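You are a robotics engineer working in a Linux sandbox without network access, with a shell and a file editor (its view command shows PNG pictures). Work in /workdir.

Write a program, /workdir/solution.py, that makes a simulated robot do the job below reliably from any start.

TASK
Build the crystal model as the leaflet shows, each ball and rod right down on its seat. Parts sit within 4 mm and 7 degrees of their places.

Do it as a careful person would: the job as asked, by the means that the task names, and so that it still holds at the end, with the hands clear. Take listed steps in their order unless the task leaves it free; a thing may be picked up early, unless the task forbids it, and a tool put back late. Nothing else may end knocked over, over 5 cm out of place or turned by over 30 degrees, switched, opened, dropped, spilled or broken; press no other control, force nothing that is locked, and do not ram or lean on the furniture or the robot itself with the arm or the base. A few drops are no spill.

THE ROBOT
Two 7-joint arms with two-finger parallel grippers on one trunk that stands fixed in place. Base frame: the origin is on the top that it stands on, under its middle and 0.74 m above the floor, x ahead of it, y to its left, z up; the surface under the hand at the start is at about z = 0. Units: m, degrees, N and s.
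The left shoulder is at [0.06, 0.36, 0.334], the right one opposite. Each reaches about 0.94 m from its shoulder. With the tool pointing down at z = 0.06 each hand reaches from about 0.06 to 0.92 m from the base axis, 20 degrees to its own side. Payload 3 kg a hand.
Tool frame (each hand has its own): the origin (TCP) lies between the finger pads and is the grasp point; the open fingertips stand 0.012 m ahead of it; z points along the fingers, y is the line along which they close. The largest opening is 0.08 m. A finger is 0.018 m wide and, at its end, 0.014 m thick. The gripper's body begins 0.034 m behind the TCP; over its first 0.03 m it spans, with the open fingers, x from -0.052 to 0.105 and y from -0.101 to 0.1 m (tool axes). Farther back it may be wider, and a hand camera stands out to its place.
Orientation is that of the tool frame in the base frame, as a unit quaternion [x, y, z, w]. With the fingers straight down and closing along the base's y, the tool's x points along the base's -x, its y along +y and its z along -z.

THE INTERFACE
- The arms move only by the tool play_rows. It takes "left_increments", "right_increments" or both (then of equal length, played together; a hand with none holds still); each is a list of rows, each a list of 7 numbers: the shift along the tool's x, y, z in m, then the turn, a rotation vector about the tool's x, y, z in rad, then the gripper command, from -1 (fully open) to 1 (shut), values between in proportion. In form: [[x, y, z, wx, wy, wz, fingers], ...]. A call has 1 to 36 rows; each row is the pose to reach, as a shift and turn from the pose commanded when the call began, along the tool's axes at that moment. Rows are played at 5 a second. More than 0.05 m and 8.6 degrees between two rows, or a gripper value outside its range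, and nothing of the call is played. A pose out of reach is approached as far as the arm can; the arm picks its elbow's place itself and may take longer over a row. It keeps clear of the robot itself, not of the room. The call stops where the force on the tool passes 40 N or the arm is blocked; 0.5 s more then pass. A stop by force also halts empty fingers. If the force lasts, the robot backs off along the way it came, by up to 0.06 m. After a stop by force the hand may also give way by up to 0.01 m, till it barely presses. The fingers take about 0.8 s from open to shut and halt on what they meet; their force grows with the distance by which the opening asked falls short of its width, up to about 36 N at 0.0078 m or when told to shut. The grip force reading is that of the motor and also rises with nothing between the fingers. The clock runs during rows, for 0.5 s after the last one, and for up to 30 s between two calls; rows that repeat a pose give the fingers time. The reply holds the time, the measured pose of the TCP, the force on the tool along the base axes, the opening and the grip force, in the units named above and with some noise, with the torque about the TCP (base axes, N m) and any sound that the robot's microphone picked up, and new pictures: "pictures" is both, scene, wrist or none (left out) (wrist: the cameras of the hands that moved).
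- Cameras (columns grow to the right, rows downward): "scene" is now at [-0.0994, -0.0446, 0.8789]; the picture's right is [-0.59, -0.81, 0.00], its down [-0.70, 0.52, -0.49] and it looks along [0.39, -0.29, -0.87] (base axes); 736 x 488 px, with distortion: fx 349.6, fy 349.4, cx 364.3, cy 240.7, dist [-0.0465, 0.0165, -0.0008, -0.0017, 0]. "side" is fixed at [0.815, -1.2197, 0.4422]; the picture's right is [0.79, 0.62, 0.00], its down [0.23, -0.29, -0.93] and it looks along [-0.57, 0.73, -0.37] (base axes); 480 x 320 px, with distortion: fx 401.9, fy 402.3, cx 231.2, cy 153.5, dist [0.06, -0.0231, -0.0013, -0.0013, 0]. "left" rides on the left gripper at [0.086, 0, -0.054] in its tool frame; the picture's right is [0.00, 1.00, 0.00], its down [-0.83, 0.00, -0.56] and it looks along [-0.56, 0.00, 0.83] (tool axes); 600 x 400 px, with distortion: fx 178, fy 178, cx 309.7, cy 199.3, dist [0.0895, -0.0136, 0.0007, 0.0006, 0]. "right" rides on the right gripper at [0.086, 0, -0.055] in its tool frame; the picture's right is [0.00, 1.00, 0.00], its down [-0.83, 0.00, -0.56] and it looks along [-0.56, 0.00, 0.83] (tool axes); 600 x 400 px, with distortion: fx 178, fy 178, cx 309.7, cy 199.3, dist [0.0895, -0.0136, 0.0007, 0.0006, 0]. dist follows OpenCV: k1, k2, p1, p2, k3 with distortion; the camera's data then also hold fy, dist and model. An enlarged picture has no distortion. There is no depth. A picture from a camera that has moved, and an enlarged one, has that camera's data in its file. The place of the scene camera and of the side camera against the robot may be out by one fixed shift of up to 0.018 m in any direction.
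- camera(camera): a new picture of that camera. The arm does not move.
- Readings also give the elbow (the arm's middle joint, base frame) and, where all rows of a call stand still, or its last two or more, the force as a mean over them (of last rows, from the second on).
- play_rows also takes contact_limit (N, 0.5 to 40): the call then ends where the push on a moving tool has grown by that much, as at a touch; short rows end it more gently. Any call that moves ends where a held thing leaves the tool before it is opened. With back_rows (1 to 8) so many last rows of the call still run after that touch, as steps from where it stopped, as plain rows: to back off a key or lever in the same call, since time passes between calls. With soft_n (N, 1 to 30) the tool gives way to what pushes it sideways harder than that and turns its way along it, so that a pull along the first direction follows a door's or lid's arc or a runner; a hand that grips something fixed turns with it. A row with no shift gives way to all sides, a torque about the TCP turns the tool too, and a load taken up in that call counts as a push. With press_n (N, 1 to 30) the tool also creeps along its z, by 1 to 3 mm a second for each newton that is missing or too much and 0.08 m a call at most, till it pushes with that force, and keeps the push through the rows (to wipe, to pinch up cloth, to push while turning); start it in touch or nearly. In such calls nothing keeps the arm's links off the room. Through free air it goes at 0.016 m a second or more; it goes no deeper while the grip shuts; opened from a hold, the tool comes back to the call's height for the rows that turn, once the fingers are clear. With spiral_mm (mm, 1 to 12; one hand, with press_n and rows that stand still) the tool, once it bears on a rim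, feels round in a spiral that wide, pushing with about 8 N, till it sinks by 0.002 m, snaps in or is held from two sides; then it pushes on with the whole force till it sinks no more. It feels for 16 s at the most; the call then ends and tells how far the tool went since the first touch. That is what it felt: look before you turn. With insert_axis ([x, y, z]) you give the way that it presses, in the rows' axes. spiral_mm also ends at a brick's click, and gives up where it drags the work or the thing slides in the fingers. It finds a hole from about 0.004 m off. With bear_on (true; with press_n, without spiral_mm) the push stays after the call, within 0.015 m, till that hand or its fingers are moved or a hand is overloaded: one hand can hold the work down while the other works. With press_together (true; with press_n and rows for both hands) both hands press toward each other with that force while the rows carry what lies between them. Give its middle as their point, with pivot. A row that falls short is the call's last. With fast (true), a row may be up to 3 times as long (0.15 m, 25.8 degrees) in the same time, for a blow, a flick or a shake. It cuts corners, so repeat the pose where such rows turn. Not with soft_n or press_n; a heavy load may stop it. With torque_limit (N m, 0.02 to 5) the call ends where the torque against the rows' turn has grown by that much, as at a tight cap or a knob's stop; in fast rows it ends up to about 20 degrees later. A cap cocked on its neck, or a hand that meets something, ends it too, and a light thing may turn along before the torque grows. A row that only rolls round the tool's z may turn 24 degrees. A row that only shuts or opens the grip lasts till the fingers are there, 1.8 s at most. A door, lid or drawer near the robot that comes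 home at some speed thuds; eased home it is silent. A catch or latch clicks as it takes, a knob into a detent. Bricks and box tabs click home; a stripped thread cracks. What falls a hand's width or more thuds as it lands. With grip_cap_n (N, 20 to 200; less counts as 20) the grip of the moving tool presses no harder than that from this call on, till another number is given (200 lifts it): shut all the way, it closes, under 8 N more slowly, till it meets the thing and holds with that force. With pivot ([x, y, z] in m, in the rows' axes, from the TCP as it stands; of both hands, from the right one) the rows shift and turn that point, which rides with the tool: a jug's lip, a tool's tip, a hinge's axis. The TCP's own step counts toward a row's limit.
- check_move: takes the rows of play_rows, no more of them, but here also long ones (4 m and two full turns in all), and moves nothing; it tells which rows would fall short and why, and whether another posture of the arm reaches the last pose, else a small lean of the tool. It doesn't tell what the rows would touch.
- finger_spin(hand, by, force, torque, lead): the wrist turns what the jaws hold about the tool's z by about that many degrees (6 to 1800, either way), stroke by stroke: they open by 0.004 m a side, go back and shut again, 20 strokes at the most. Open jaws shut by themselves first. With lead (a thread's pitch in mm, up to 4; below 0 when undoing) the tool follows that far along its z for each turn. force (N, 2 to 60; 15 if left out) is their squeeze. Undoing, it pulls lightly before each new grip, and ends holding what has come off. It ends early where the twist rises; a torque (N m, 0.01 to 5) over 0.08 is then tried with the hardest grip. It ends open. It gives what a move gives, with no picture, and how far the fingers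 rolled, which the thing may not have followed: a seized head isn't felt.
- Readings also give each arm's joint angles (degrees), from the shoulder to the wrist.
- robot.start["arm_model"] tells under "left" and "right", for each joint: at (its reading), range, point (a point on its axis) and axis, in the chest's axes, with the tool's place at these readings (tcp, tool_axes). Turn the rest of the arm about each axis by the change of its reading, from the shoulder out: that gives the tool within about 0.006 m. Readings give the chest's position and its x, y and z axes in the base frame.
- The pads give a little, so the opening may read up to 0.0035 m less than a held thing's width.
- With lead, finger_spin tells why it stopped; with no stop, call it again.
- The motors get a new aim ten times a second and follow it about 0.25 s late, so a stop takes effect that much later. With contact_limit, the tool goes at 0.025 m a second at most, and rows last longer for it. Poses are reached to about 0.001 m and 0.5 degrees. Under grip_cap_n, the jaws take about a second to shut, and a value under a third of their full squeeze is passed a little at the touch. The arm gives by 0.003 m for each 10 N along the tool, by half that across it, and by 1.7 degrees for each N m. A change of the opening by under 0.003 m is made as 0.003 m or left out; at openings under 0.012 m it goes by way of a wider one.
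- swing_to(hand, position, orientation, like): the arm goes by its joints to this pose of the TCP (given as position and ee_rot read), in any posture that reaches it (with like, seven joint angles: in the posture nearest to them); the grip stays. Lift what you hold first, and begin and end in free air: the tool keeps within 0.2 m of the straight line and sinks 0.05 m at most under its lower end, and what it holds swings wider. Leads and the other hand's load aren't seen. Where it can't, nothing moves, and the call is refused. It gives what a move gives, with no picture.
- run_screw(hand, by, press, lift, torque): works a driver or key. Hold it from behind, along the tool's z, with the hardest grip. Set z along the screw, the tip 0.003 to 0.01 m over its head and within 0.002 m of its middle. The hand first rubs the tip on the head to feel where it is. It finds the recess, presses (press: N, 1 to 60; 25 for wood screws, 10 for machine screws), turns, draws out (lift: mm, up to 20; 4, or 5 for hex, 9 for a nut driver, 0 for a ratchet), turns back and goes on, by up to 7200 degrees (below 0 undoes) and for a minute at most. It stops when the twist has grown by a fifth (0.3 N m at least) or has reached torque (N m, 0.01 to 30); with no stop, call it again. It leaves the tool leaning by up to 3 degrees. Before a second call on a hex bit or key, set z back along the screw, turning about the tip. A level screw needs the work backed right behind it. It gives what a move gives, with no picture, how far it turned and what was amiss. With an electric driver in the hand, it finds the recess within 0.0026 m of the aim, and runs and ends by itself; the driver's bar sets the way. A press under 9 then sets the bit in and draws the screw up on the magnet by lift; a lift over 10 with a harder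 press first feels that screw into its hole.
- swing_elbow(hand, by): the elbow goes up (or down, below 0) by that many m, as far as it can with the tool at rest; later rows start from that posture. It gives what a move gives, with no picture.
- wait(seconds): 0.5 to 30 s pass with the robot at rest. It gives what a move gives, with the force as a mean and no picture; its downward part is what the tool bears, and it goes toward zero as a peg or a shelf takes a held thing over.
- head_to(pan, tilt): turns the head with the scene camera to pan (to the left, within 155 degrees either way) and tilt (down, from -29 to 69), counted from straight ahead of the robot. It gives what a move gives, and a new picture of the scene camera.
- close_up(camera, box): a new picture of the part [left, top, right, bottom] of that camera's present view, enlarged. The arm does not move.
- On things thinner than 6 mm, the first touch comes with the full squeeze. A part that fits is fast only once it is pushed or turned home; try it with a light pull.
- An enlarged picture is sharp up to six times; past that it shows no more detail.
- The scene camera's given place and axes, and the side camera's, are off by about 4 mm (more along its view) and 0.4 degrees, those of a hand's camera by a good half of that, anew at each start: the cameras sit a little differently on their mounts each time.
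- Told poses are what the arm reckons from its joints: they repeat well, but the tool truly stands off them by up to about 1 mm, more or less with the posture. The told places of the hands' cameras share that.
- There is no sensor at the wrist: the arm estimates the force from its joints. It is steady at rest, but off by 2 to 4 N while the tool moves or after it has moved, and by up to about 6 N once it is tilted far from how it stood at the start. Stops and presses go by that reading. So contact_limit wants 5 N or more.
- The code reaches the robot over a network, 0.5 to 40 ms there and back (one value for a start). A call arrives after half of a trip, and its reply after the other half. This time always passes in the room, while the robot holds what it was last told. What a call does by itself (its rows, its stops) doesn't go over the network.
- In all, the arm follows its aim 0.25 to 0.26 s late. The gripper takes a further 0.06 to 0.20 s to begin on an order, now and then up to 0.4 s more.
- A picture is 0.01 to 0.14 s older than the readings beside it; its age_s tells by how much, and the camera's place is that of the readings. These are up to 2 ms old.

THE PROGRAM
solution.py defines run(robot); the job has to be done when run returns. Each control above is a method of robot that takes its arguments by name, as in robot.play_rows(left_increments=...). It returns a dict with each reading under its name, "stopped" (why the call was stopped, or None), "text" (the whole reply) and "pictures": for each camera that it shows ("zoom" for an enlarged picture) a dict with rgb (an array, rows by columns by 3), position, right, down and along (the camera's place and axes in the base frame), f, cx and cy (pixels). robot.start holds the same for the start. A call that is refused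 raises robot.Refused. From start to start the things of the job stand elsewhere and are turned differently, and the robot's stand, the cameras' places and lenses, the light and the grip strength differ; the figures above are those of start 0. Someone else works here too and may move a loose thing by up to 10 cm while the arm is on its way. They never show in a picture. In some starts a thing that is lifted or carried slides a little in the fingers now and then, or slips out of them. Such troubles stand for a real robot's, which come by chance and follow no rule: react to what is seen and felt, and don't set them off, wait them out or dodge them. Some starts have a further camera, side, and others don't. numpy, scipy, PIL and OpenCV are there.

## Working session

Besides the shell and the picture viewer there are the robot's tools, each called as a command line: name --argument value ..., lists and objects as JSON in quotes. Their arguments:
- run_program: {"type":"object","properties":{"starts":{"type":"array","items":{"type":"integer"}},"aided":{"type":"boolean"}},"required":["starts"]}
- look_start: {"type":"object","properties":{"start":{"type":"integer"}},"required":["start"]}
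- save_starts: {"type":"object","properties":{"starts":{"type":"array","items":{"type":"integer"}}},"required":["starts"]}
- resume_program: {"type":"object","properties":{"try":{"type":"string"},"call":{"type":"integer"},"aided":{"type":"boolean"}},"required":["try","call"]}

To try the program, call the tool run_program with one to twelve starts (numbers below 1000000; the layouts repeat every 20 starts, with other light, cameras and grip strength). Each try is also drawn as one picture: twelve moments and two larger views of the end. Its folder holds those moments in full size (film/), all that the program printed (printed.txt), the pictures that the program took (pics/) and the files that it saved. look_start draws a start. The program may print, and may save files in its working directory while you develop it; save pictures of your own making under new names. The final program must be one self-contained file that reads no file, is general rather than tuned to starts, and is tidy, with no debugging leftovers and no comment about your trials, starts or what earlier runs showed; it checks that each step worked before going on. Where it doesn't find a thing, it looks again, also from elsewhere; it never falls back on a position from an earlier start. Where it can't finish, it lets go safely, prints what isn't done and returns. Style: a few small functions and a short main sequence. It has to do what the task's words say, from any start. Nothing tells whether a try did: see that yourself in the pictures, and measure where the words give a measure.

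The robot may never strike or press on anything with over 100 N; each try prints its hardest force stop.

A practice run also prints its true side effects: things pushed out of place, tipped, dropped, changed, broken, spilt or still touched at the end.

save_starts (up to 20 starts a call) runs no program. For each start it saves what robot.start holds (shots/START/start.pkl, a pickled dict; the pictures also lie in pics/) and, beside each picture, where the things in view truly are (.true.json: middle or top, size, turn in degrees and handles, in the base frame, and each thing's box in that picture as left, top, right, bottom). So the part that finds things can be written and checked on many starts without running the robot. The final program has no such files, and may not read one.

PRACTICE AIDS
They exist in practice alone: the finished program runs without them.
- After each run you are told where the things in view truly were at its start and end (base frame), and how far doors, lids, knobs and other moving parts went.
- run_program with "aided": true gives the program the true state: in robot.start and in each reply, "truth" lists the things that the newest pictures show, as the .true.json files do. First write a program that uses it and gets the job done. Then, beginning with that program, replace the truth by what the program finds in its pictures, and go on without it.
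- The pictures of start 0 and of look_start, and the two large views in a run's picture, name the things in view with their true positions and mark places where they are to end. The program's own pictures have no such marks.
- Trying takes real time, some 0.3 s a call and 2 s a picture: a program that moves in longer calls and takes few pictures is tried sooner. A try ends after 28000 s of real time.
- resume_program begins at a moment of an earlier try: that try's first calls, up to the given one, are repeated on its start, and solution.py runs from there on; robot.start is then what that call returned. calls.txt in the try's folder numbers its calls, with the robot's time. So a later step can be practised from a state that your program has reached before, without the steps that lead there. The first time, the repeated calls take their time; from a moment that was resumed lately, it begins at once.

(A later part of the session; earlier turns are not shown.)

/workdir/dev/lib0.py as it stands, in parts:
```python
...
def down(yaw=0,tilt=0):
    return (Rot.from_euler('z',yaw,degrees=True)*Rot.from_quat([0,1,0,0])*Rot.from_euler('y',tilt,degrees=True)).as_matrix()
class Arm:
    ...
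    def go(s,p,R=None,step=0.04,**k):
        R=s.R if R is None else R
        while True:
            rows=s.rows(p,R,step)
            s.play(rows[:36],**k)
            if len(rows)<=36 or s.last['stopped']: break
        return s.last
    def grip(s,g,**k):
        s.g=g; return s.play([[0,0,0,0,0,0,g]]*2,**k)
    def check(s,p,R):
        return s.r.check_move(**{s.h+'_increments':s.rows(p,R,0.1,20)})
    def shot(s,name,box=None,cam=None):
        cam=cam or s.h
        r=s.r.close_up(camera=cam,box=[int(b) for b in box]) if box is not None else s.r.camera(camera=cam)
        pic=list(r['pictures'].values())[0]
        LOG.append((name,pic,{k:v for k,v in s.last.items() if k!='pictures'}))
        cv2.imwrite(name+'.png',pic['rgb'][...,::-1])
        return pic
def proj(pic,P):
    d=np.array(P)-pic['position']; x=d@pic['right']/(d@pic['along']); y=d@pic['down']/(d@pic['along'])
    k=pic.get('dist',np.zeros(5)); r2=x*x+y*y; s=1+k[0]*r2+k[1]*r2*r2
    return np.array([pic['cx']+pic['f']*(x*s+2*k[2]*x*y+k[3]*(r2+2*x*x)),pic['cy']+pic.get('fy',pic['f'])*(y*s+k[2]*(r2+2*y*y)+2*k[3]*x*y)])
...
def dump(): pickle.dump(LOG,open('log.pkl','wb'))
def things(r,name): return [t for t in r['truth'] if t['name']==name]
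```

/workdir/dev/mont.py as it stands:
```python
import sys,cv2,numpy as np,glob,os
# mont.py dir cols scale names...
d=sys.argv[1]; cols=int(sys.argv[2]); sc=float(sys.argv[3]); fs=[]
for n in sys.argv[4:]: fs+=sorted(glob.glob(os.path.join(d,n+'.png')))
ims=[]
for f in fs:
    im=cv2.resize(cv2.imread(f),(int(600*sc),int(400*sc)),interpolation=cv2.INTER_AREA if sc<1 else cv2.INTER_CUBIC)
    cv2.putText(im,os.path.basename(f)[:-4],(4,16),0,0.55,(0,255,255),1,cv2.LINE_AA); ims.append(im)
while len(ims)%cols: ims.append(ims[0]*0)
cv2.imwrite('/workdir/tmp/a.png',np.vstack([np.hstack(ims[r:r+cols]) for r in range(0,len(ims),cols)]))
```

View /workdir/tmp/a.png

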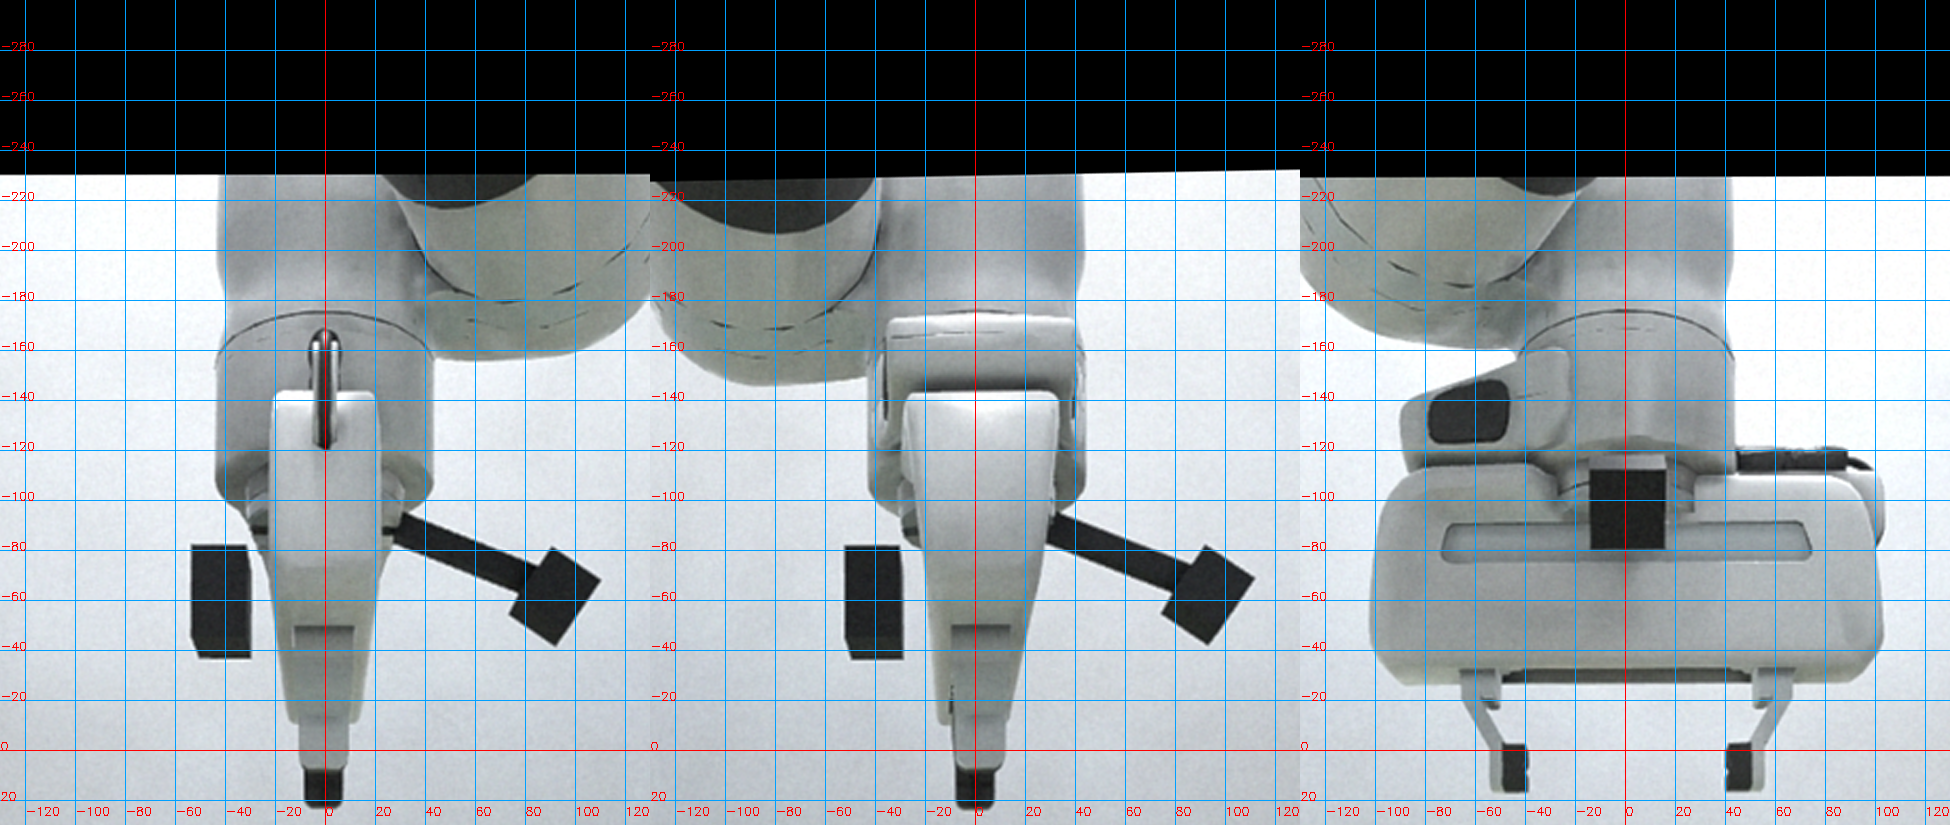

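```bash
cd /workdir; cat >> dev/lib0.py <<'EOF'
CAM=np.array([0.086,0,-0.055])
def lookpose(T,yaw,tilt,d,off=10):
    R=down(yaw,tilt); ray=R@np.array([-np.sin(np.radians(off)),0,np.cos(np.radians(off))])
    return np.array(T)-d*ray-R@CAM,R
def boxof(pic,pts,m=6):
    uv=np.array([proj(pic,P) for P in pts]); lo=uv.min(0)-m; hi=uv.max(0)+m
    c=(lo+hi)/2; w=min(600,max(100,hi[0]-lo[0],(hi[1]-lo[1])*1.5)); h=w/1.5
    u=np.clip(c[0],w/2,600-w/2); v=np.clip(c[1],h/2,400-h/2)
    return [u-w/2,v-h/2,u+w/2,v+h/2]
EOF
cat > dev/e4.py <<'EOF'
def run(robot):
    a=Arm(robot)
    B=np.array(things(robot.start,'crystal model base')[0]['centre'])
    a.go([0.35,-0.70,0.33],down(-30))
    cs=[B+[x,y,0] for x in(-.1,.1) for y in (-.1,.1)]
    i=0
    for yaw,tilt,d in [(-30,10,.32),(-30,35,.34),(-30,50,.36),(-80,30,.34),(-110,10,.34),(-60,25,.27),(0,25,.27),(30,30,.34),(70,10,.34),(110,-10,.34),(140,-20,.3),(110,-10,.34),(60,20,.4),(-30,20,.22)]:
        p,R=lookpose(B,yaw,tilt,d)
        c=a.check(p,R)['text']
        if 'short' in c: print('skip',yaw,tilt,c); continue
        a.go(p,R); a.go(p,R); print(i,yaw,tilt,a.p,a.last['right_joint angles'])
        pic=a.shot(f'f{i:02d}'); a.shot(f'z{i:02d}',boxof(pic,cs))
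        for j,o in enumerate([(.07,0),(0,.07),(-.07,0),(0,-.07)]):
            a.shot(f'z{i:02d}_{j}',boxof(pic,[B+[*o,0.002]]))
        i+=1
    a.go([0.42,-0.491,0.30],down(-20,10))
    # side views of the rack and the tray
    p,R=lookpose([0.325,-0.23,0.08],0,50,0.30); a.go([0.45,-0.3,0.30],down(0,30)); a.go(p,R); pic=a.shot('r0')
    for j,P in enumerate([[0.265,-0.26,0.13],[0.325,-0.23,0.13],[0.325,-0.23,0.06],[0.385,-0.26,0.11],[0.385,-0.26,0.03]]): a.shot(f'r0_{j}',boxof(pic,[P]))
    a.shot('r0_all',boxof(pic,[[0.24,-0.35,0.14],[0.24,-0.11,0.14],[0.41,-0.35,0],[0.41,-0.11,0]]))
    a.go([0.45,-0.4,0.33],down(0,30)); a.go([0.45,-0.7,0.3],down(0,30))
    p,R=lookpose([0.455,-0.771,0.025],0,70,0.2,20); a.go(p,R); pic=a.shot('t0'); print(a.p)
    a.shot('t0_1',boxof(pic,[[0.455,-0.771,0.025]])); a.shot('t0_2',boxof(pic,[[0.453,-0.717,0.025]])); a.shot('t0_3',boxof(pic,[[0.1,-0.75,0.1]],100))
    dump()
EOF
cat dev/lib0.py dev/e4.py > solution.py
```

```text
(no output)
```

run_program --starts '[5]' --aided true

```text
start 5: the program ran to its end; ended at 58 s after 144 calls; force stops 0; side effects: none; picture: runs/008_start5/film.png
truly, at the start (base frame, m): crystal model base middle [0.306, -0.491, 0.018], turned 90.0 degrees; green ball middle [0.457, -0.879, 0.025], turned 91.0 degrees; green ball middle [0.456, -0.825, 0.025], turned 91.0 degrees; green ball middle [0.453, -0.717, 0.025], turned 91.0 degrees; green ball middle [0.452, -0.663, 0.025], turned 91.0 degrees; green ball middle [0.402, -0.88, 0.025], turned 91.0 degrees; green ball middle [0.4, -0.772, 0.025], turned 91.0 degrees; green ball middle [0.398, -0.718, 0.025], turned 91.0 degrees; green ball middle [0.397, -0.664, 0.025], turned 91.0 degrees; red ball middle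 [0.455, -0.771, 0.025], turned 91.0 degrees; red ball middle [0.401, -0.826, 0.025], turned 91.0 degrees; square frame middle [0.282, -0.775, 0.021], turned 91.0 degrees; stemmed red ball middle [0.385, -0.32, 0.073], turned 90.0 degrees; corner rod middle [0.265, -0.32, 0.075], turned 90.0 degrees; stemmed red ball middle [0.385, -0.26, 0.073], turned 90.0 degrees; corner rod middle [0.265, -0.26, 0.075], turned 90.0 degrees
truly, at the end (base frame, m): crystal model base middle [0.306, -0.491, 0.018], turned 90.0 degrees; green ball middle [0.457, -0.879, 0.025], turned 91.0 degrees; green ball middle [0.456, -0.825, 0.025], turned 91.0 degrees; green ball middle [0.453, -0.717, 0.025], turned 91.0 degrees; green ball middle [0.452, -0.663, 0.025], turned 91.0 degrees; green ball middle [0.402, -0.88, 0.025], turned 91.0 degrees; green ball middle [0.4, -0.772, 0.025], turned 91.0 degrees; green ball middle [0.398, -0.718, 0.025], turned 91.0 degrees; green ball middle [0.397, -0.664, 0.025], turned 91.0 degrees; red ball middle [0.455, -0.771, 0.025], turned 91.0 degrees; red ball middle [0.401, -0.826, 0.025], turned 91.0 degrees; square frame middle [0.282, -0.775, 0.021], turned 91.0 degrees; stemmed red ball middle [0.385, -0.32, 0.073], turned 90.0 degrees; corner rod middle [0.265, -0.32, 0.075], turned 90.0 degrees; stemmed red ball middle [0.385, -0.26, 0.073], turned 90.0 degrees; corner rod middle [0.265, -0.26, 0.075], turned 90.0 degrees
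0 -30 10 [ 0.3712 -0.529   0.2688] [-67.4, -29.6, 37.8, 150.5, 18.6, 65.4, -14.5]
1 -30 35 [ 0.4637 -0.5807  0.2313] [-70.8, 18.1, 44.8, 114.6, -9.1, 87.5, 9.8]
2 -30 50 [ 0.5173 -0.6136  0.1926] [-58.5, 44.5, 38.6, 85.0, -16.5, 109.2, 15.7]
3 -80 30 [ 0.3333 -0.6516  0.2476] [-87.2, -3.7, 33.9, 133.4, 15.2, 77.5, 19.0]
4 -110 10 [ 0.2805 -0.5619  0.289 ] [-82.4, -47.9, 33.2, 159.7, 32.9, 73.6, 37.4]
5 -60 25 [ 0.3684 -0.5983  0.1934] [-82.4, -1.4, 41.3, 139.8, 9.7, 65.5, 13.0]
6 0 25 [ 0.431  -0.4905  0.1925] [-67.2, -0.3, 50.7, 138.9, -7.3, 65.7, -12.1]
7 30 30 [ 0.4475 -0.4092  0.2472] [-62.7, -10.5, 61.2, 136.2, -7.2, 74.5, -30.4]
8 70 10 [ 0.3318 -0.4202  0.2888] [-32.0, -52.6, 26.1, 166.3, 11.3, 64.5, -90.8]
9 110 -10 [ 0.3135 -0.5115  0.2989] [-30.3, -40.1, -3.6, 159.0, 3.5, 68.8, -144.2]
10 140 -20 [ 0.3443 -0.5233  0.2556] [-22.3, -21.0, -9.1, 149.9, 0.3, 70.6, -170.2]
11 110 -10 [ 0.314  -0.5114  0.2992] [-29.8, -39.8, -4.2, 158.7, 3.4, 69.1, -144.4]
12 60 20 [ 0.3714 -0.3773  0.331 ] [-36.2, -46.1, 37.7, 152.2, 8.0, 74.5, -72.6]
13 -30 20 [ 0.3932 -0.541   0.1537] [-78.2, 0.1, 49.5, 145.8, 0.4, 54.0, 1.1]
[ 0.5481 -0.7529  0.1205]
```

```bash
cd /workdir; python3 dev/mont.py runs/008_start5 4 0.8 z0[0-6] r0_* t0_* t0
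```

```text
(no output)
```

View /workdir/tmp/a.png

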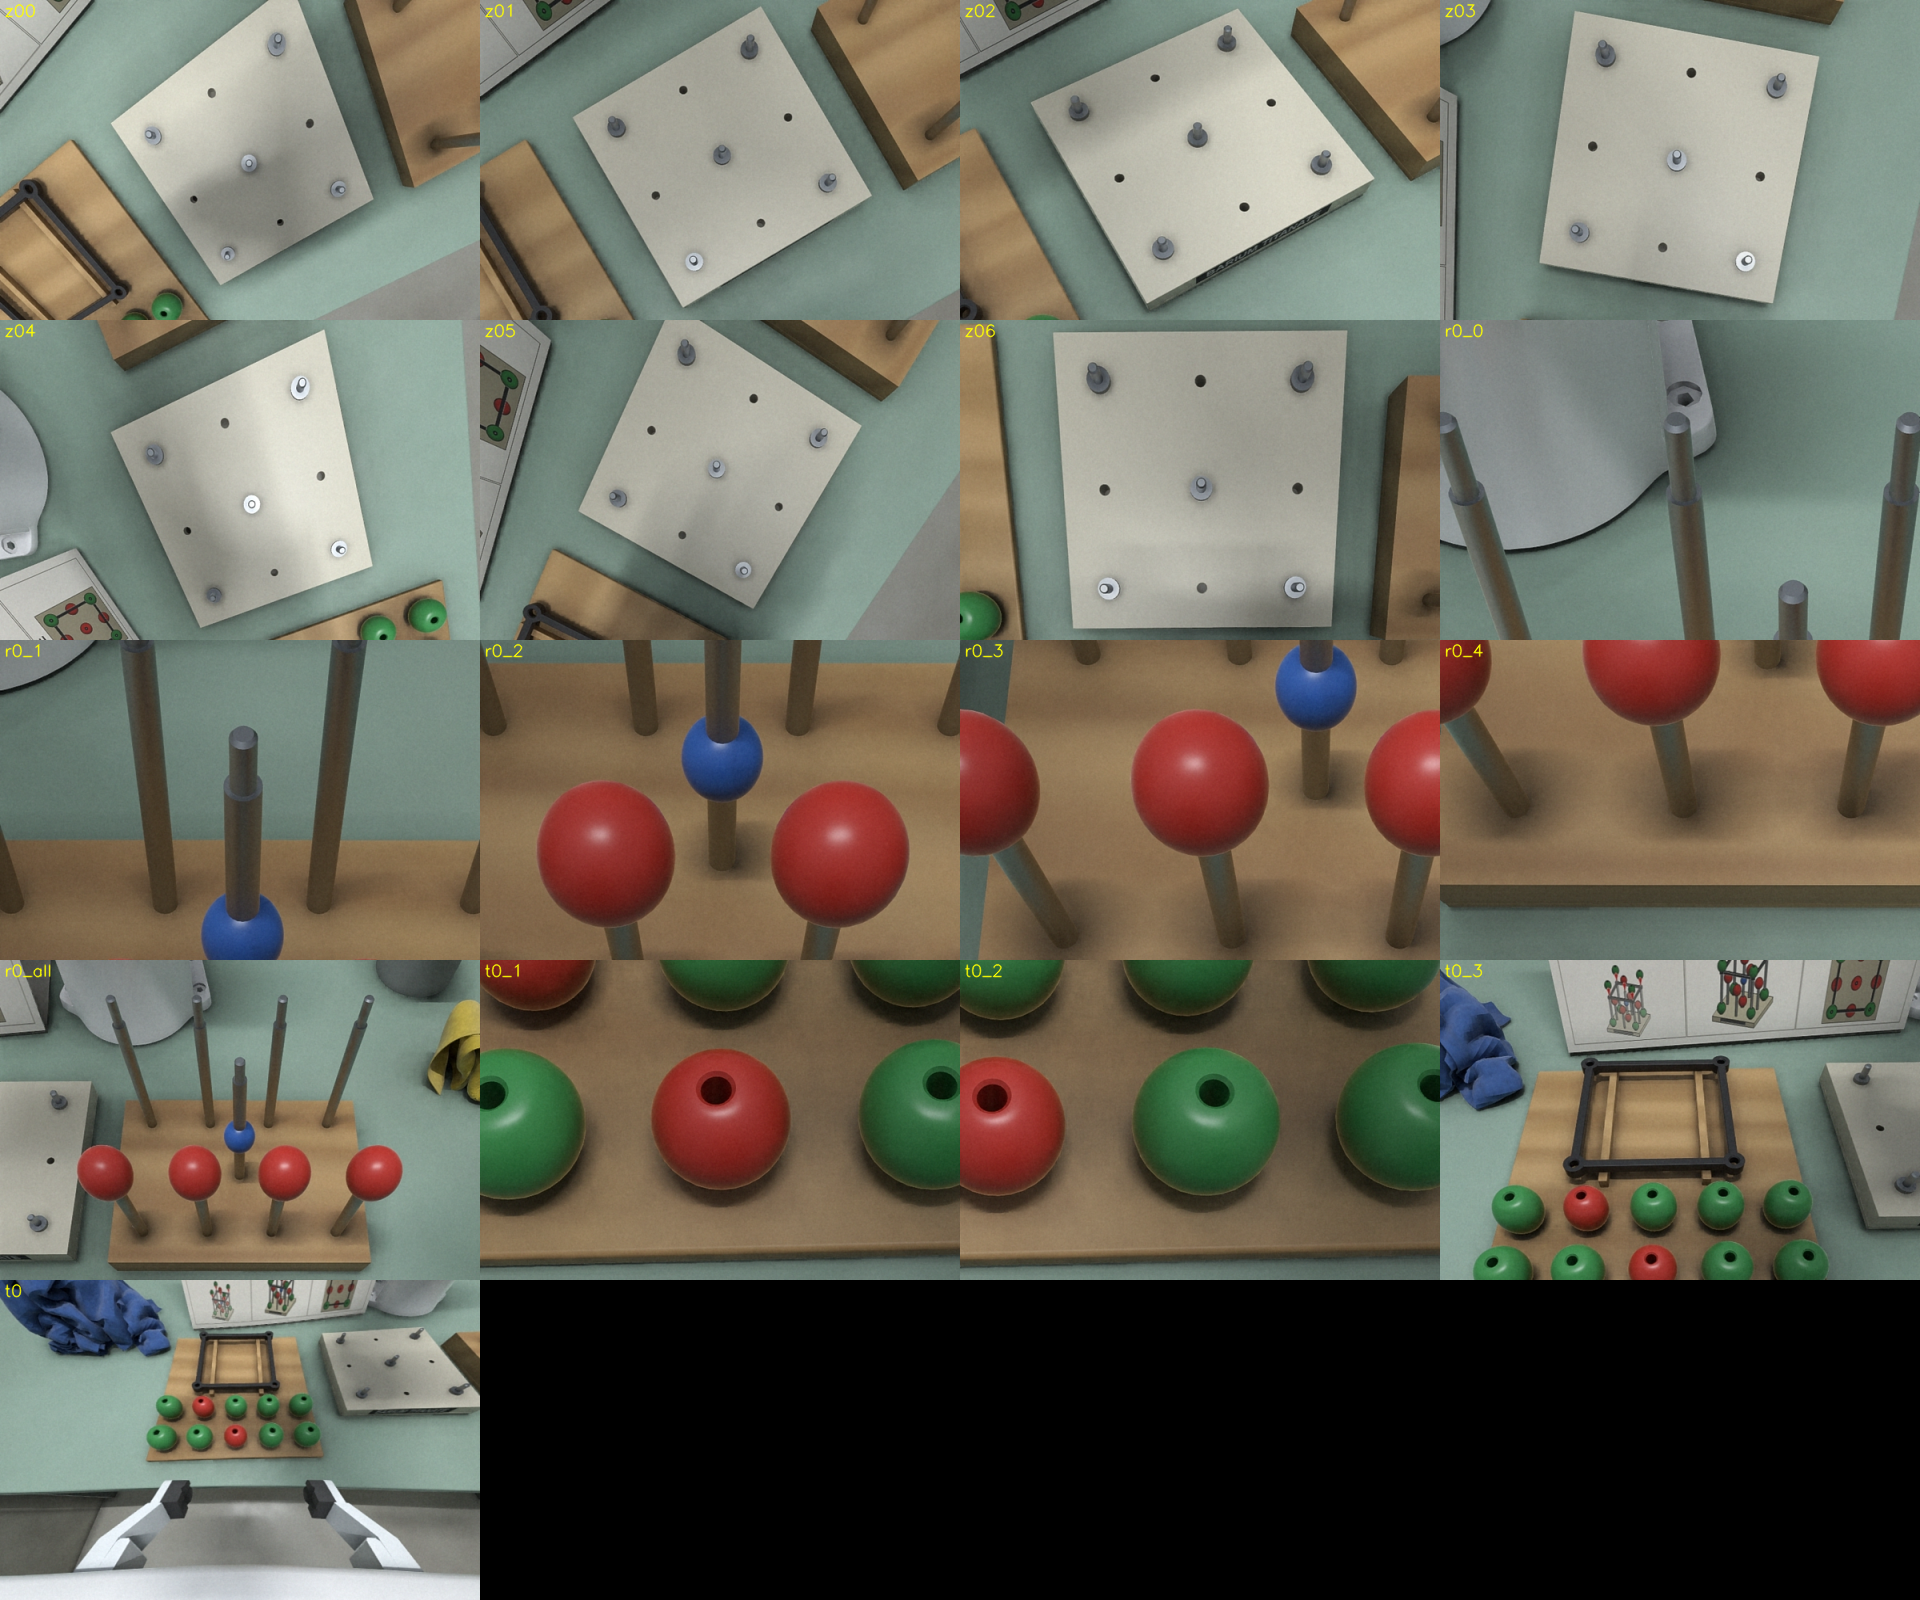

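```bash
cd /workdir; cat > tmp/cal.py <<'EOF'
import sys; sys.path.insert(0,'dev')
from lib0 import *
from scipy.optimize import least_squares
L={n:(p,s) for n,p,s in pickle.load(open('runs/008_start5/log.pkl','rb'))}
B=np.array([0.306,-0.491,0.02])
offs=[(.07,0),(0,.07),(-.07,0),(0,-.07)]
def hole(pic,P):
    uv=proj(pic,P); g=pic['rgb'].astype('f4').mean(2)
    r=0.009*pic['f']/np.linalg.norm(P-pic['position'])*1.3
    Y,X=np.mgrid[:400,:600]; m=(X-uv[0])**2+(Y-uv[1])**2<r*r
    if m.sum()<20: return None
    bg=np.median(g[m]); gs=cv2.GaussianBlur(g,(0,0),0.7)
    d=((gs<bg*0.8)&m).astype('u1'); n,lab,st,c=cv2.connectedComponentsWithStats(d)
    if n<2: return None
    k=1+np.argmax(st[1:,4]); c=c[k]; rr=np.sqrt(st[k,4]/np.pi)
    pts=[]
    for a in np.linspace(0,2*np.pi,48,endpoint=False):
        t=np.arange(rr*0.4,rr*1.8,0.1); dd=np.array([np.cos(a),np.sin(a)]); q=c+t[:,None]*dd
        v=cv2.remap(gs,q[None,:,0].astype('f4'),q[None,:,1].astype('f4'),cv2.INTER_CUBIC)[0]
        from scipy.ndimage import gaussian_filter1d
        gr=gaussian_filter1d(v,5,order=1); pts.append(q[np.argmax(gr)])
    e=cv2.fitEllipse(np.array(pts,'f4')); return np.array(e[0]),max(e[1])/pic['f']*((P-pic['position'])@pic['along'])
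for kind in ('z6','zall'):
  obs=[]
  for i in range(14):
    for j,o in enumerate(offs):
        pic,s=L[f'z{i:02d}_{j}' if kind=='z6' else f'z{i:02d}']
        h=hole(pic,B+[*o,0])
        if h is not None and 0.005<h[1]<0.011: obs.append((i,j,pic,h[0],h[1],s))
  print(len(obs),'dia',np.median([o[4] for o in obs]))
  def res(x,sub=None):
    out=[]
    for i,j,pic,uv,_,s in obs:
        if sub is not None and i not in sub: continue
        Rc=np.array([pic['right'],pic['down'],pic['along']]).T
        c=pic['position']+Rc@x[:3]; Rc=Rc@Rot.from_rotvec(x[3:6]).as_matrix()
        P=x[6:9]+Rot.from_rotvec([0,0,x[9]]).apply([*offs[j],0])*(1+x[10]*(sub is None))
        d=Rc.T@(P-c); out.append((np.array([pic['cx'],pic['cy']])+pic['f']*d[:2]/d[2]-uv)/pic['f']*d[2]*1000)
    return np.array(out).ravel()
  x0=np.r_[np.zeros(6),B,0,0]
  print('before',res(x0).std())
  r=least_squares(res,x0,loss='soft_l1',f_scale=0.3,x_scale=0.01); print(r.x[:3]*1e3,np.degrees(r.x[3:6]),r.x[6:9],np.degrees(r.x[9]),r.x[10],r.fun.std())
  e=r.fun.reshape(-1,2)
  for i in range(14): print(i,np.round(np.array([e[k] for k,o in enumerate(obs) if o[0]==i]).ravel(),2))
  for sub in ([0,2,4,7],[1,4,8,13],[2,3,7,10]):
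    r=least_squares(res,x0,args=(sub,),x_scale=0.01); print(sub,r.x[:3]*1e3,np.degrees(r.x[3:6]),r.x[6:9],r.fun.std())
# camera in tool
A=[]
for i in range(14):
    pic,s=L[f'z{i:02d}']; R=Rot.from_quat(s['right_ee_rot']).as_matrix()
    A.append(np.r_[R.T@(pic['position']-s['right_position']),R.T@pic['along'],R.T@pic['right']])
print(np.mean(A,0),np.std(A,0))
EOF
python3 tmp/cal.py
```

```text
Traceback (most recent call last):
  File "/workdir/tmp/cal.py", line 28, in <module>
    h=hole(pic,B+[*o,0])
  File "/workdir/tmp/cal.py", line 12, in hole
    bg=np.median(g[m]); gs=cv2.GaussianBlur(g,(0,0),0.7)
                 ~^^^
IndexError: boolean index did not match indexed array along axis 0; size of axis is 396 but size of corresponding boolean axis is 400
```

```bash
cd /workdir; sed -i 's/np.mgrid\[:400,:600\]/np.mgrid[:g.shape[0],:g.shape[1]]/' tmp/cal.py; python3 tmp/cal.py; python3 -c "
import pickle
for n,p,s in pickle.load(open('runs/008_start5/log.pkl','rb'))[:8]: print(n,p['rgb'].shape,p['f'],p['cx'],p['cy'],p['age_s'])"; head -12 runs/008_start5/calls.txt | cut -c1-200
```

```text
56 dia 0.008235886161646108
before 0.8428920649714672
[0.1649 1.0666 0.6005] [0.0368 0.0132 0.1501] [ 0.3067 -0.4907  0.0215] 0.31174241054480306 0.0007257205800985389 0.14509401903980437
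0 [-0.29 -0.01 -0.28  0.04 -0.29  0.02 -0.1   0.11]
1 [-0.07  0.22 -0.03  0.2  -0.    0.24 -0.05  0.19]
2 [0.08 0.2  0.22 0.22 0.26 0.21 0.21 0.06]
3 [-0.01 -0.13 -0.02 -0.06 -0.   -0.07 -0.04 -0.1 ]
4 [ 0.01 -0.3  -0.05 -0.26 -0.01 -0.39 -0.05 -0.23]
5 [0.04 0.07 0.   0.1  0.04 0.12 0.16 0.06]
6 [-0.09  0.21  0.01  0.08  0.    0.04 -0.06  0.04]
7 [-0.15 -0.16 -0.12 -0.22 -0.11 -0.29 -0.2  -0.33]
8 [-0.03  0.08  0.07  0.06  0.07  0.08  0.    0.01]
9 [ 0.1  -0.09  0.16 -0.18  0.12 -0.22 -0.   -0.19]
10 [ 0.05  0.1   0.08  0.14  0.09  0.2  -0.02  0.16]
11 [ 0.    0.2   0.    0.15 -0.06  0.15 -0.1   0.21]
12 [-0.04 -0.11 -0.04 -0.05  0.11 -0.04  0.02 -0.09]
13 [ 0.02 -0.22  0.09 -0.21  0.07 -0.2   0.12 -0.22]
[0, 2, 4, 7] [-2.425   1.1349  0.6848] [0.0961 0.1763 0.8137] [ 0.3066 -0.4906  0.0219] 0.12818390441205985
[1, 4, 8, 13] [ 0.1389  0.7921 -0.2195] [-0.0423  0.0606  0.037 ] [ 0.3067 -0.4908  0.0224] 0.061319884911795
[2, 3, 7, 10] [-0.6939  0.6622  0.8468] [-0.0133  0.0618  0.4124] [ 0.3067 -0.4906  0.0213] 0.14398790401939748
56 dia 0.008008234684165543
before 0.8383806529885287
[0.4899 1.0034 1.0316] [ 0.0323 -0.0273  0.1898] [ 0.3067 -0.4907  0.0215] 0.258575977090987 -0.0006174100554095865 0.14939009808110615
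0 [-0.13 -0.03 -0.21  0.11 -0.3   0.01 -0.09  0.01]
1 [-0.13  0.14 -0.04  0.26 -0.04  0.28 -0.08  0.14]
2 [-0.03  0.12  0.24  0.31  0.39  0.25  0.11 -0.  ]
3 [-0.07 -0.2  -0.02 -0.1  -0.03 -0.15 -0.16 -0.29]
4 [ 0.1  -0.35 -0.04 -0.33 -0.05 -0.33  0.03 -0.27]
5 [0.09 0.13 0.01 0.16 0.03 0.19 0.02 0.  ]
6 [-0.14  0.05 -0.08  0.02 -0.09  0.03 -0.15 -0.05]
7 [-0.21 -0.19 -0.08 -0.2  -0.05 -0.23 -0.18 -0.23]
8 [-0.02  0.19  0.1   0.18  0.1   0.13 -0.06  0.09]
9 [ 0.04 -0.06  0.15 -0.24  0.09 -0.19 -0.03 -0.12]
10 [-0.04  0.04  0.14  0.09  0.24  0.15  0.12  0.08]
11 [ 0.01  0.21  0.11  0.12  0.01  0.21 -0.06  0.18]
12 [-0.   -0.04  0.02 -0.06  0.02 -0.07 -0.05 -0.03]
13 [ 0.14 -0.12  0.17 -0.09  0.19 -0.04  0.12 -0.1 ]
[0, 2, 4, 7] [-2.0809  0.6909  0.4292] [-0.0165  0.1932  0.7202] [ 0.3065 -0.4906  0.0218] 0.11583437372395985
[1, 4, 8, 13] [0.6076 1.1021 0.0218] [-0.0087  0.0051  0.0479] [ 0.3067 -0.4908  0.0223] 0.0901487401045477
[2, 3, 7, 10] [-0.6164  0.4097  0.6152] [-0.0896  0.0766  0.4327] [ 0.3067 -0.4906  0.0214] 0.15190198468142058
[ 0.0857 -0.0001 -0.0553 -0.5624  0.0007  0.8269  0.0008  1.     -0.0003] [0.0003 0.0002 0.0002 0.0009 0.0009 0.0006 0.0014 0.     0.0015]
f00 (400, 600, 3) 178.0 309.7 199.3 0.027
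z00 (396, 600, 3) 345.3 311.5 358.9 0.02
z00_0 (396, 600, 3) 1068.4 186.8 456.6 0.037
z00_1 (396, 600, 3) 1102.5 65.2 847.6 0.053
z00_2 (396, 600, 3) 1103.4 452.9 969.7 0.036
z00_3 (396, 600, 3) 1087.3 519.0 552.5 0.03
f01 (400, 600, 3) 178.0 309.7 199.3 0.021
z01 (396, 600, 3) 417.1 302.7 385.4 0.037
1 2.3 s play_rows
2 2.4 s check_move
3 4.1 s play_rows
4 4.8 s play_rows
5 4.8 s camera
6 4.9 s close_up
7 5.0 s close_up
8 5.0 s close_up
9 5.0 s close_up
10 5.1 s close_up
11 5.2 s check_move
12 6.5 s play_rows
```

```bash
cd /workdir; cat >> dev/lib0.py <<'EOF'
def gap(w): return float(np.clip(1-w/0.04,-1,1))
def st(a,tag):
    r=a.last; h=a.h
    print(f"{tag:10s} t={r['clock']:.1f} p={a.p} F={r[h+'_force']} gap={r[h+'_finger_gap']} gf={r[h+'_finger_force']} stop={r['stopped']}",[l for l in r['text'].split('\n') if not l.startswith(('left','right','chest','head','clock'))])
def tr(a,name,near):
    T=[t for t in a.last.get('truth',[]) if name in t['name']]
    if T:
        t=min(T,key=lambda t:np.linalg.norm(np.array(t['centre'])-near)); print('     truth',t['name'],t['centre'],t['yaw'],t['tilt'],t['foot_top_z'])
    else: print('     no truth')
EOF
cat > dev/e5.py <<'EOF'
def run(robot):
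    a=Arm(robot)
    B=np.array([0.3067,-0.4907,0]); Z=np.array([0,0,1.])
    a.go([0.35,-0.70,0.30],down(-30))
    def go2(p,R=None): a.go(p,R); a.go(p,R)
    n=[0]
    def carry(src,Rs,dst,Rd,w,name,zlow,hover=0.02,tip=0):
        i=n[0]; n[0]+=1
        src=np.array(src); dst=np.array(dst)
        a.g=gap(w); a.go([*src[:2],0.28],Rs); go2(src+0.04*Z,Rs); go2(src,Rs); st(a,'at')
        a.grip(1.0); st(a,'shut'); a.grip(1.0); st(a,'shut'); tr(a,name,src)
        a.go(a.p+0.03*Z,step=0.003,contact_limit=30); st(a,'lift'); tr(a,name,a.p)
        p=a.shot(f'{i}a'); a.shot(f'{i}b',boxof(p,[a.p+0.022*Z,a.p-(0.022+tip)*Z]))
        a.go([*src[:2],0.33],Rs); a.go([*dst[:2],0.33],Rd); go2(dst+hover*Z,Rd); st(a,'hover'); tr(a,name,a.p)
        p=a.shot(f'{i}c'); a.shot(f'{i}d',boxof(p,[a.p-tip*Z,dst-(0.022+tip)*Z]))
        a.go(dst-0.003*Z,Rd,step=0.002,contact_limit=6,pictures='wrist'); st(a,'down'); tr(a,name,a.p)
        a.last=robot.wait(seconds=0.5); st(a,'wait')
        a.go(dst-0.008*Z,Rd,step=0.001,contact_limit=12,pictures='wrist'); st(a,'push'); tr(a,name,a.p)
        a.last=robot.wait(seconds=0.5); st(a,'wait')
        a.grip(gap(w)); a.grip(gap(w),pictures='wrist'); st(a,'open'); tr(a,name,a.p)
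        a.go(a.p+0.05*Z,pictures='wrist'); tr(a,name,dst); tr(a,'base',dst); p=a.shot(f'{i}e'); a.shot(f'{i}f',boxof(p,[dst]))
        a.go([*dst[:2],0.28])
    carry([0.453,-0.717,0.0275],down(-45),B+[.07,-.07,0.045],down(-30),0.05,'green ball',0)
    carry([0.455,-0.771,0.0275],down(-45,15),B+[0,0,0.045],down(-30,15),0.05,'red ball',0)
    carry([0.265,-0.32,0.112],down(0,30),B+[.07,-.07,0.151],down(-30,30),0.03,'corner rod',0,0.025,0.1)
    carry([0.385,-0.32,0.116],down(90,0),B+[.07,0,0.113],down(0,0),0.05,'stemmed',0,0.025,0.1)
    dump()
EOF
cat dev/lib0.py dev/e5.py > solution.py
```

```text
(no output)
```

run_program --starts '[5]' --aided true

```text
start 5: the program ran to its end; ended at 124 s after 105 calls; force stops 1, the hardest at 40 N; side effects: none; picture: runs/009_start5/film.png
truly, at the start (base frame, m): crystal model base middle [0.306, -0.491, 0.018], turned 90.0 degrees; green ball middle [0.457, -0.879, 0.025], turned 91.0 degrees; green ball middle [0.456, -0.825, 0.025], turned 91.0 degrees; green ball middle [0.453, -0.717, 0.025], turned 91.0 degrees; green ball middle [0.452, -0.663, 0.025], turned 91.0 degrees; green ball middle [0.402, -0.88, 0.025], turned 91.0 degrees; green ball middle [0.4, -0.772, 0.025], turned 91.0 degrees; green ball middle [0.398, -0.718, 0.025], turned 91.0 degrees; green ball middle [0.397, -0.664, 0.025], turned 91.0 degrees; red ball middle [0.455, -0.771, 0.025], turned 91.0 degrees; red ball middle [0.401, -0.826, 0.025], turned 91.0 degrees; square frame middle [0.282, -0.775, 0.021], turned 91.0 degrees; stemmed red ball middle [0.385, -0.32, 0.073], turned 90.0 degrees; corner rod middle [0.265, -0.32, 0.075], turned 90.0 degrees; stemmed red ball middle [0.385, -0.26, 0.073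], turned 90.0 degrees; corner rod middle [0.265, -0.26, 0.075], turned 90.0 degrees
truly, at the end (base frame, m): crystal model base middle [0.306, -0.491, 0.018], turned 90.0 degrees; green ball middle [0.457, -0.879, 0.025], turned 91.0 degrees; green ball middle [0.456, -0.825, 0.025], turned 91.0 degrees; green ball middle [0.377, -0.561, 0.041], turned 106.0 degrees; green ball middle [0.452, -0.663, 0.025], turned 91.0 degrees; green ball middle [0.402, -0.88, 0.025], turned 91.0 degrees; green ball middle [0.4, -0.772, 0.025], turned 91.0 degrees; green ball middle [0.398, -0.718, 0.025], turned 91.0 degrees; green ball middle [0.397, -0.664, 0.025], turned 91.0 degrees; red ball middle [0.307, -0.491, 0.041], turned 106.0 degrees; red ball middle [0.401, -0.826, 0.025], turned 91.0 degrees; square frame middle [0.282, -0.775, 0.021], turned 91.0 degrees; stemmed red ball middle [0.336, -0.471, 0.033], turned -48.0 degrees; corner rod middle [0.377, -0.561, 0.107], turned 60.0 degrees; stemmed red ball middle [0.385, -0.26, 0.073], turned 90.0 degrees; corner rod middle [0.265, -0.26, 0.075], turned 90.0 degrees
truth crystal model base [0.306, -0.491, 0.018] 90.0 0 [0.0, 0.036]
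at         t=101.4 p=[ 0.3855 -0.32    0.1159] F=[-0.6, 1.1, 2.8] gap=0.05 gf=0.1 stop=None []
shut       t=103.0 p=[ 0.3855 -0.3199  0.1159] F=[-1.6, -0.1, 2.2] gap=0.0339 gf=38.1 stop=None []
shut       t=104.0 p=[ 0.3855 -0.3199  0.1159] F=[-1.7, -0.1, 2.1] gap=0.0339 gf=38.2 stop=None []
     truth stemmed red ball [0.385, -0.32, 0.073] 90.0 0 [0.013, 0.133]
lift       t=106.5 p=[ 0.3852 -0.32    0.1462] F=[-1.0, -3.0, 0.7] gap=0.0339 gf=38.0 stop=None []
     truth stemmed red ball [0.385, -0.32, 0.103] 90.0 0 [0.043, 0.163]
hover      t=113.7 p=[ 0.3772 -0.4909  0.1398] F=[-1.8, -1.2, 5.4] gap=0.0339 gf=38.3 stop=None ['stops so far: 1, the hardest at 40 N']
     truth stemmed red ball [0.378, -0.491, 0.096] 0.0 0 [0.036, 0.156]
down       t=114.9 p=[ 0.3775 -0.4911  0.1395] F=[-0.8, 0.8, 3.1] gap=0.0339 gf=37.9 stop=stopped in row 3 (right hand): the force on the tool changed by as much as was asked; the commanded pose now lies on the row's line, as far along as the tool got ['stops so far: 1, the hardest at 40 N', "stopped in row 3 (right hand): the force on the tool changed by as much as was asked; the commanded pose now lies on the row's line, as far along as the tool got"]
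     truth stemmed red ball [0.378, -0.491, 0.096] 0.0 0 [0.036, 0.156]
wait       t=116.0 p=[ 0.3769 -0.4909  0.1397] F=[-1.3, -0.2, 3.9] gap=0.0339 gf=37.8 stop=None ['stops so far: 1, the hardest at 40 N']
push       t=118.2 p=[ 0.378  -0.4909  0.1377] F=[-0.5, 0.0, 1.9] gap=0.0339 gf=37.8 stop=stopped in row 8 (right hand): the force on the tool changed by as much as was asked; the commanded pose now lies on the row's line, as far along as the tool got ['stops so far: 1, the hardest at 40 N', "stopped in row 8 (right hand): the force on the tool changed by as much as was asked; the commanded pose now lies on the row's line, as far along as the tool got"]
     truth stemmed red ball [0.379, -0.492, 0.094] 0.0 2 [0.034, 0.155]
wait       t=119.2 p=[ 0.378  -0.4909  0.1377] F=[-0.5, 0.0, 0.8] gap=0.0339 gf=38.0 stop=None ['stops so far: 1, the hardest at 40 N']
open       t=121.3 p=[ 0.378  -0.4909  0.1377] F=[-0.5, 0.0, 0.3] gap=0.05 gf=0.0 stop=None ['stops so far: 1, the hardest at 40 N']
     truth stemmed red ball [0.336, -0.471, 0.033] -48.0 82 [0.006, 0.06]
     truth stemmed red ball [0.336, -0.471, 0.033] -48.0 82 [0.006, 0.06]
     truth crystal model base [0.306, -0.491, 0.018] 90.0 0 [0.0, 0.036]
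```

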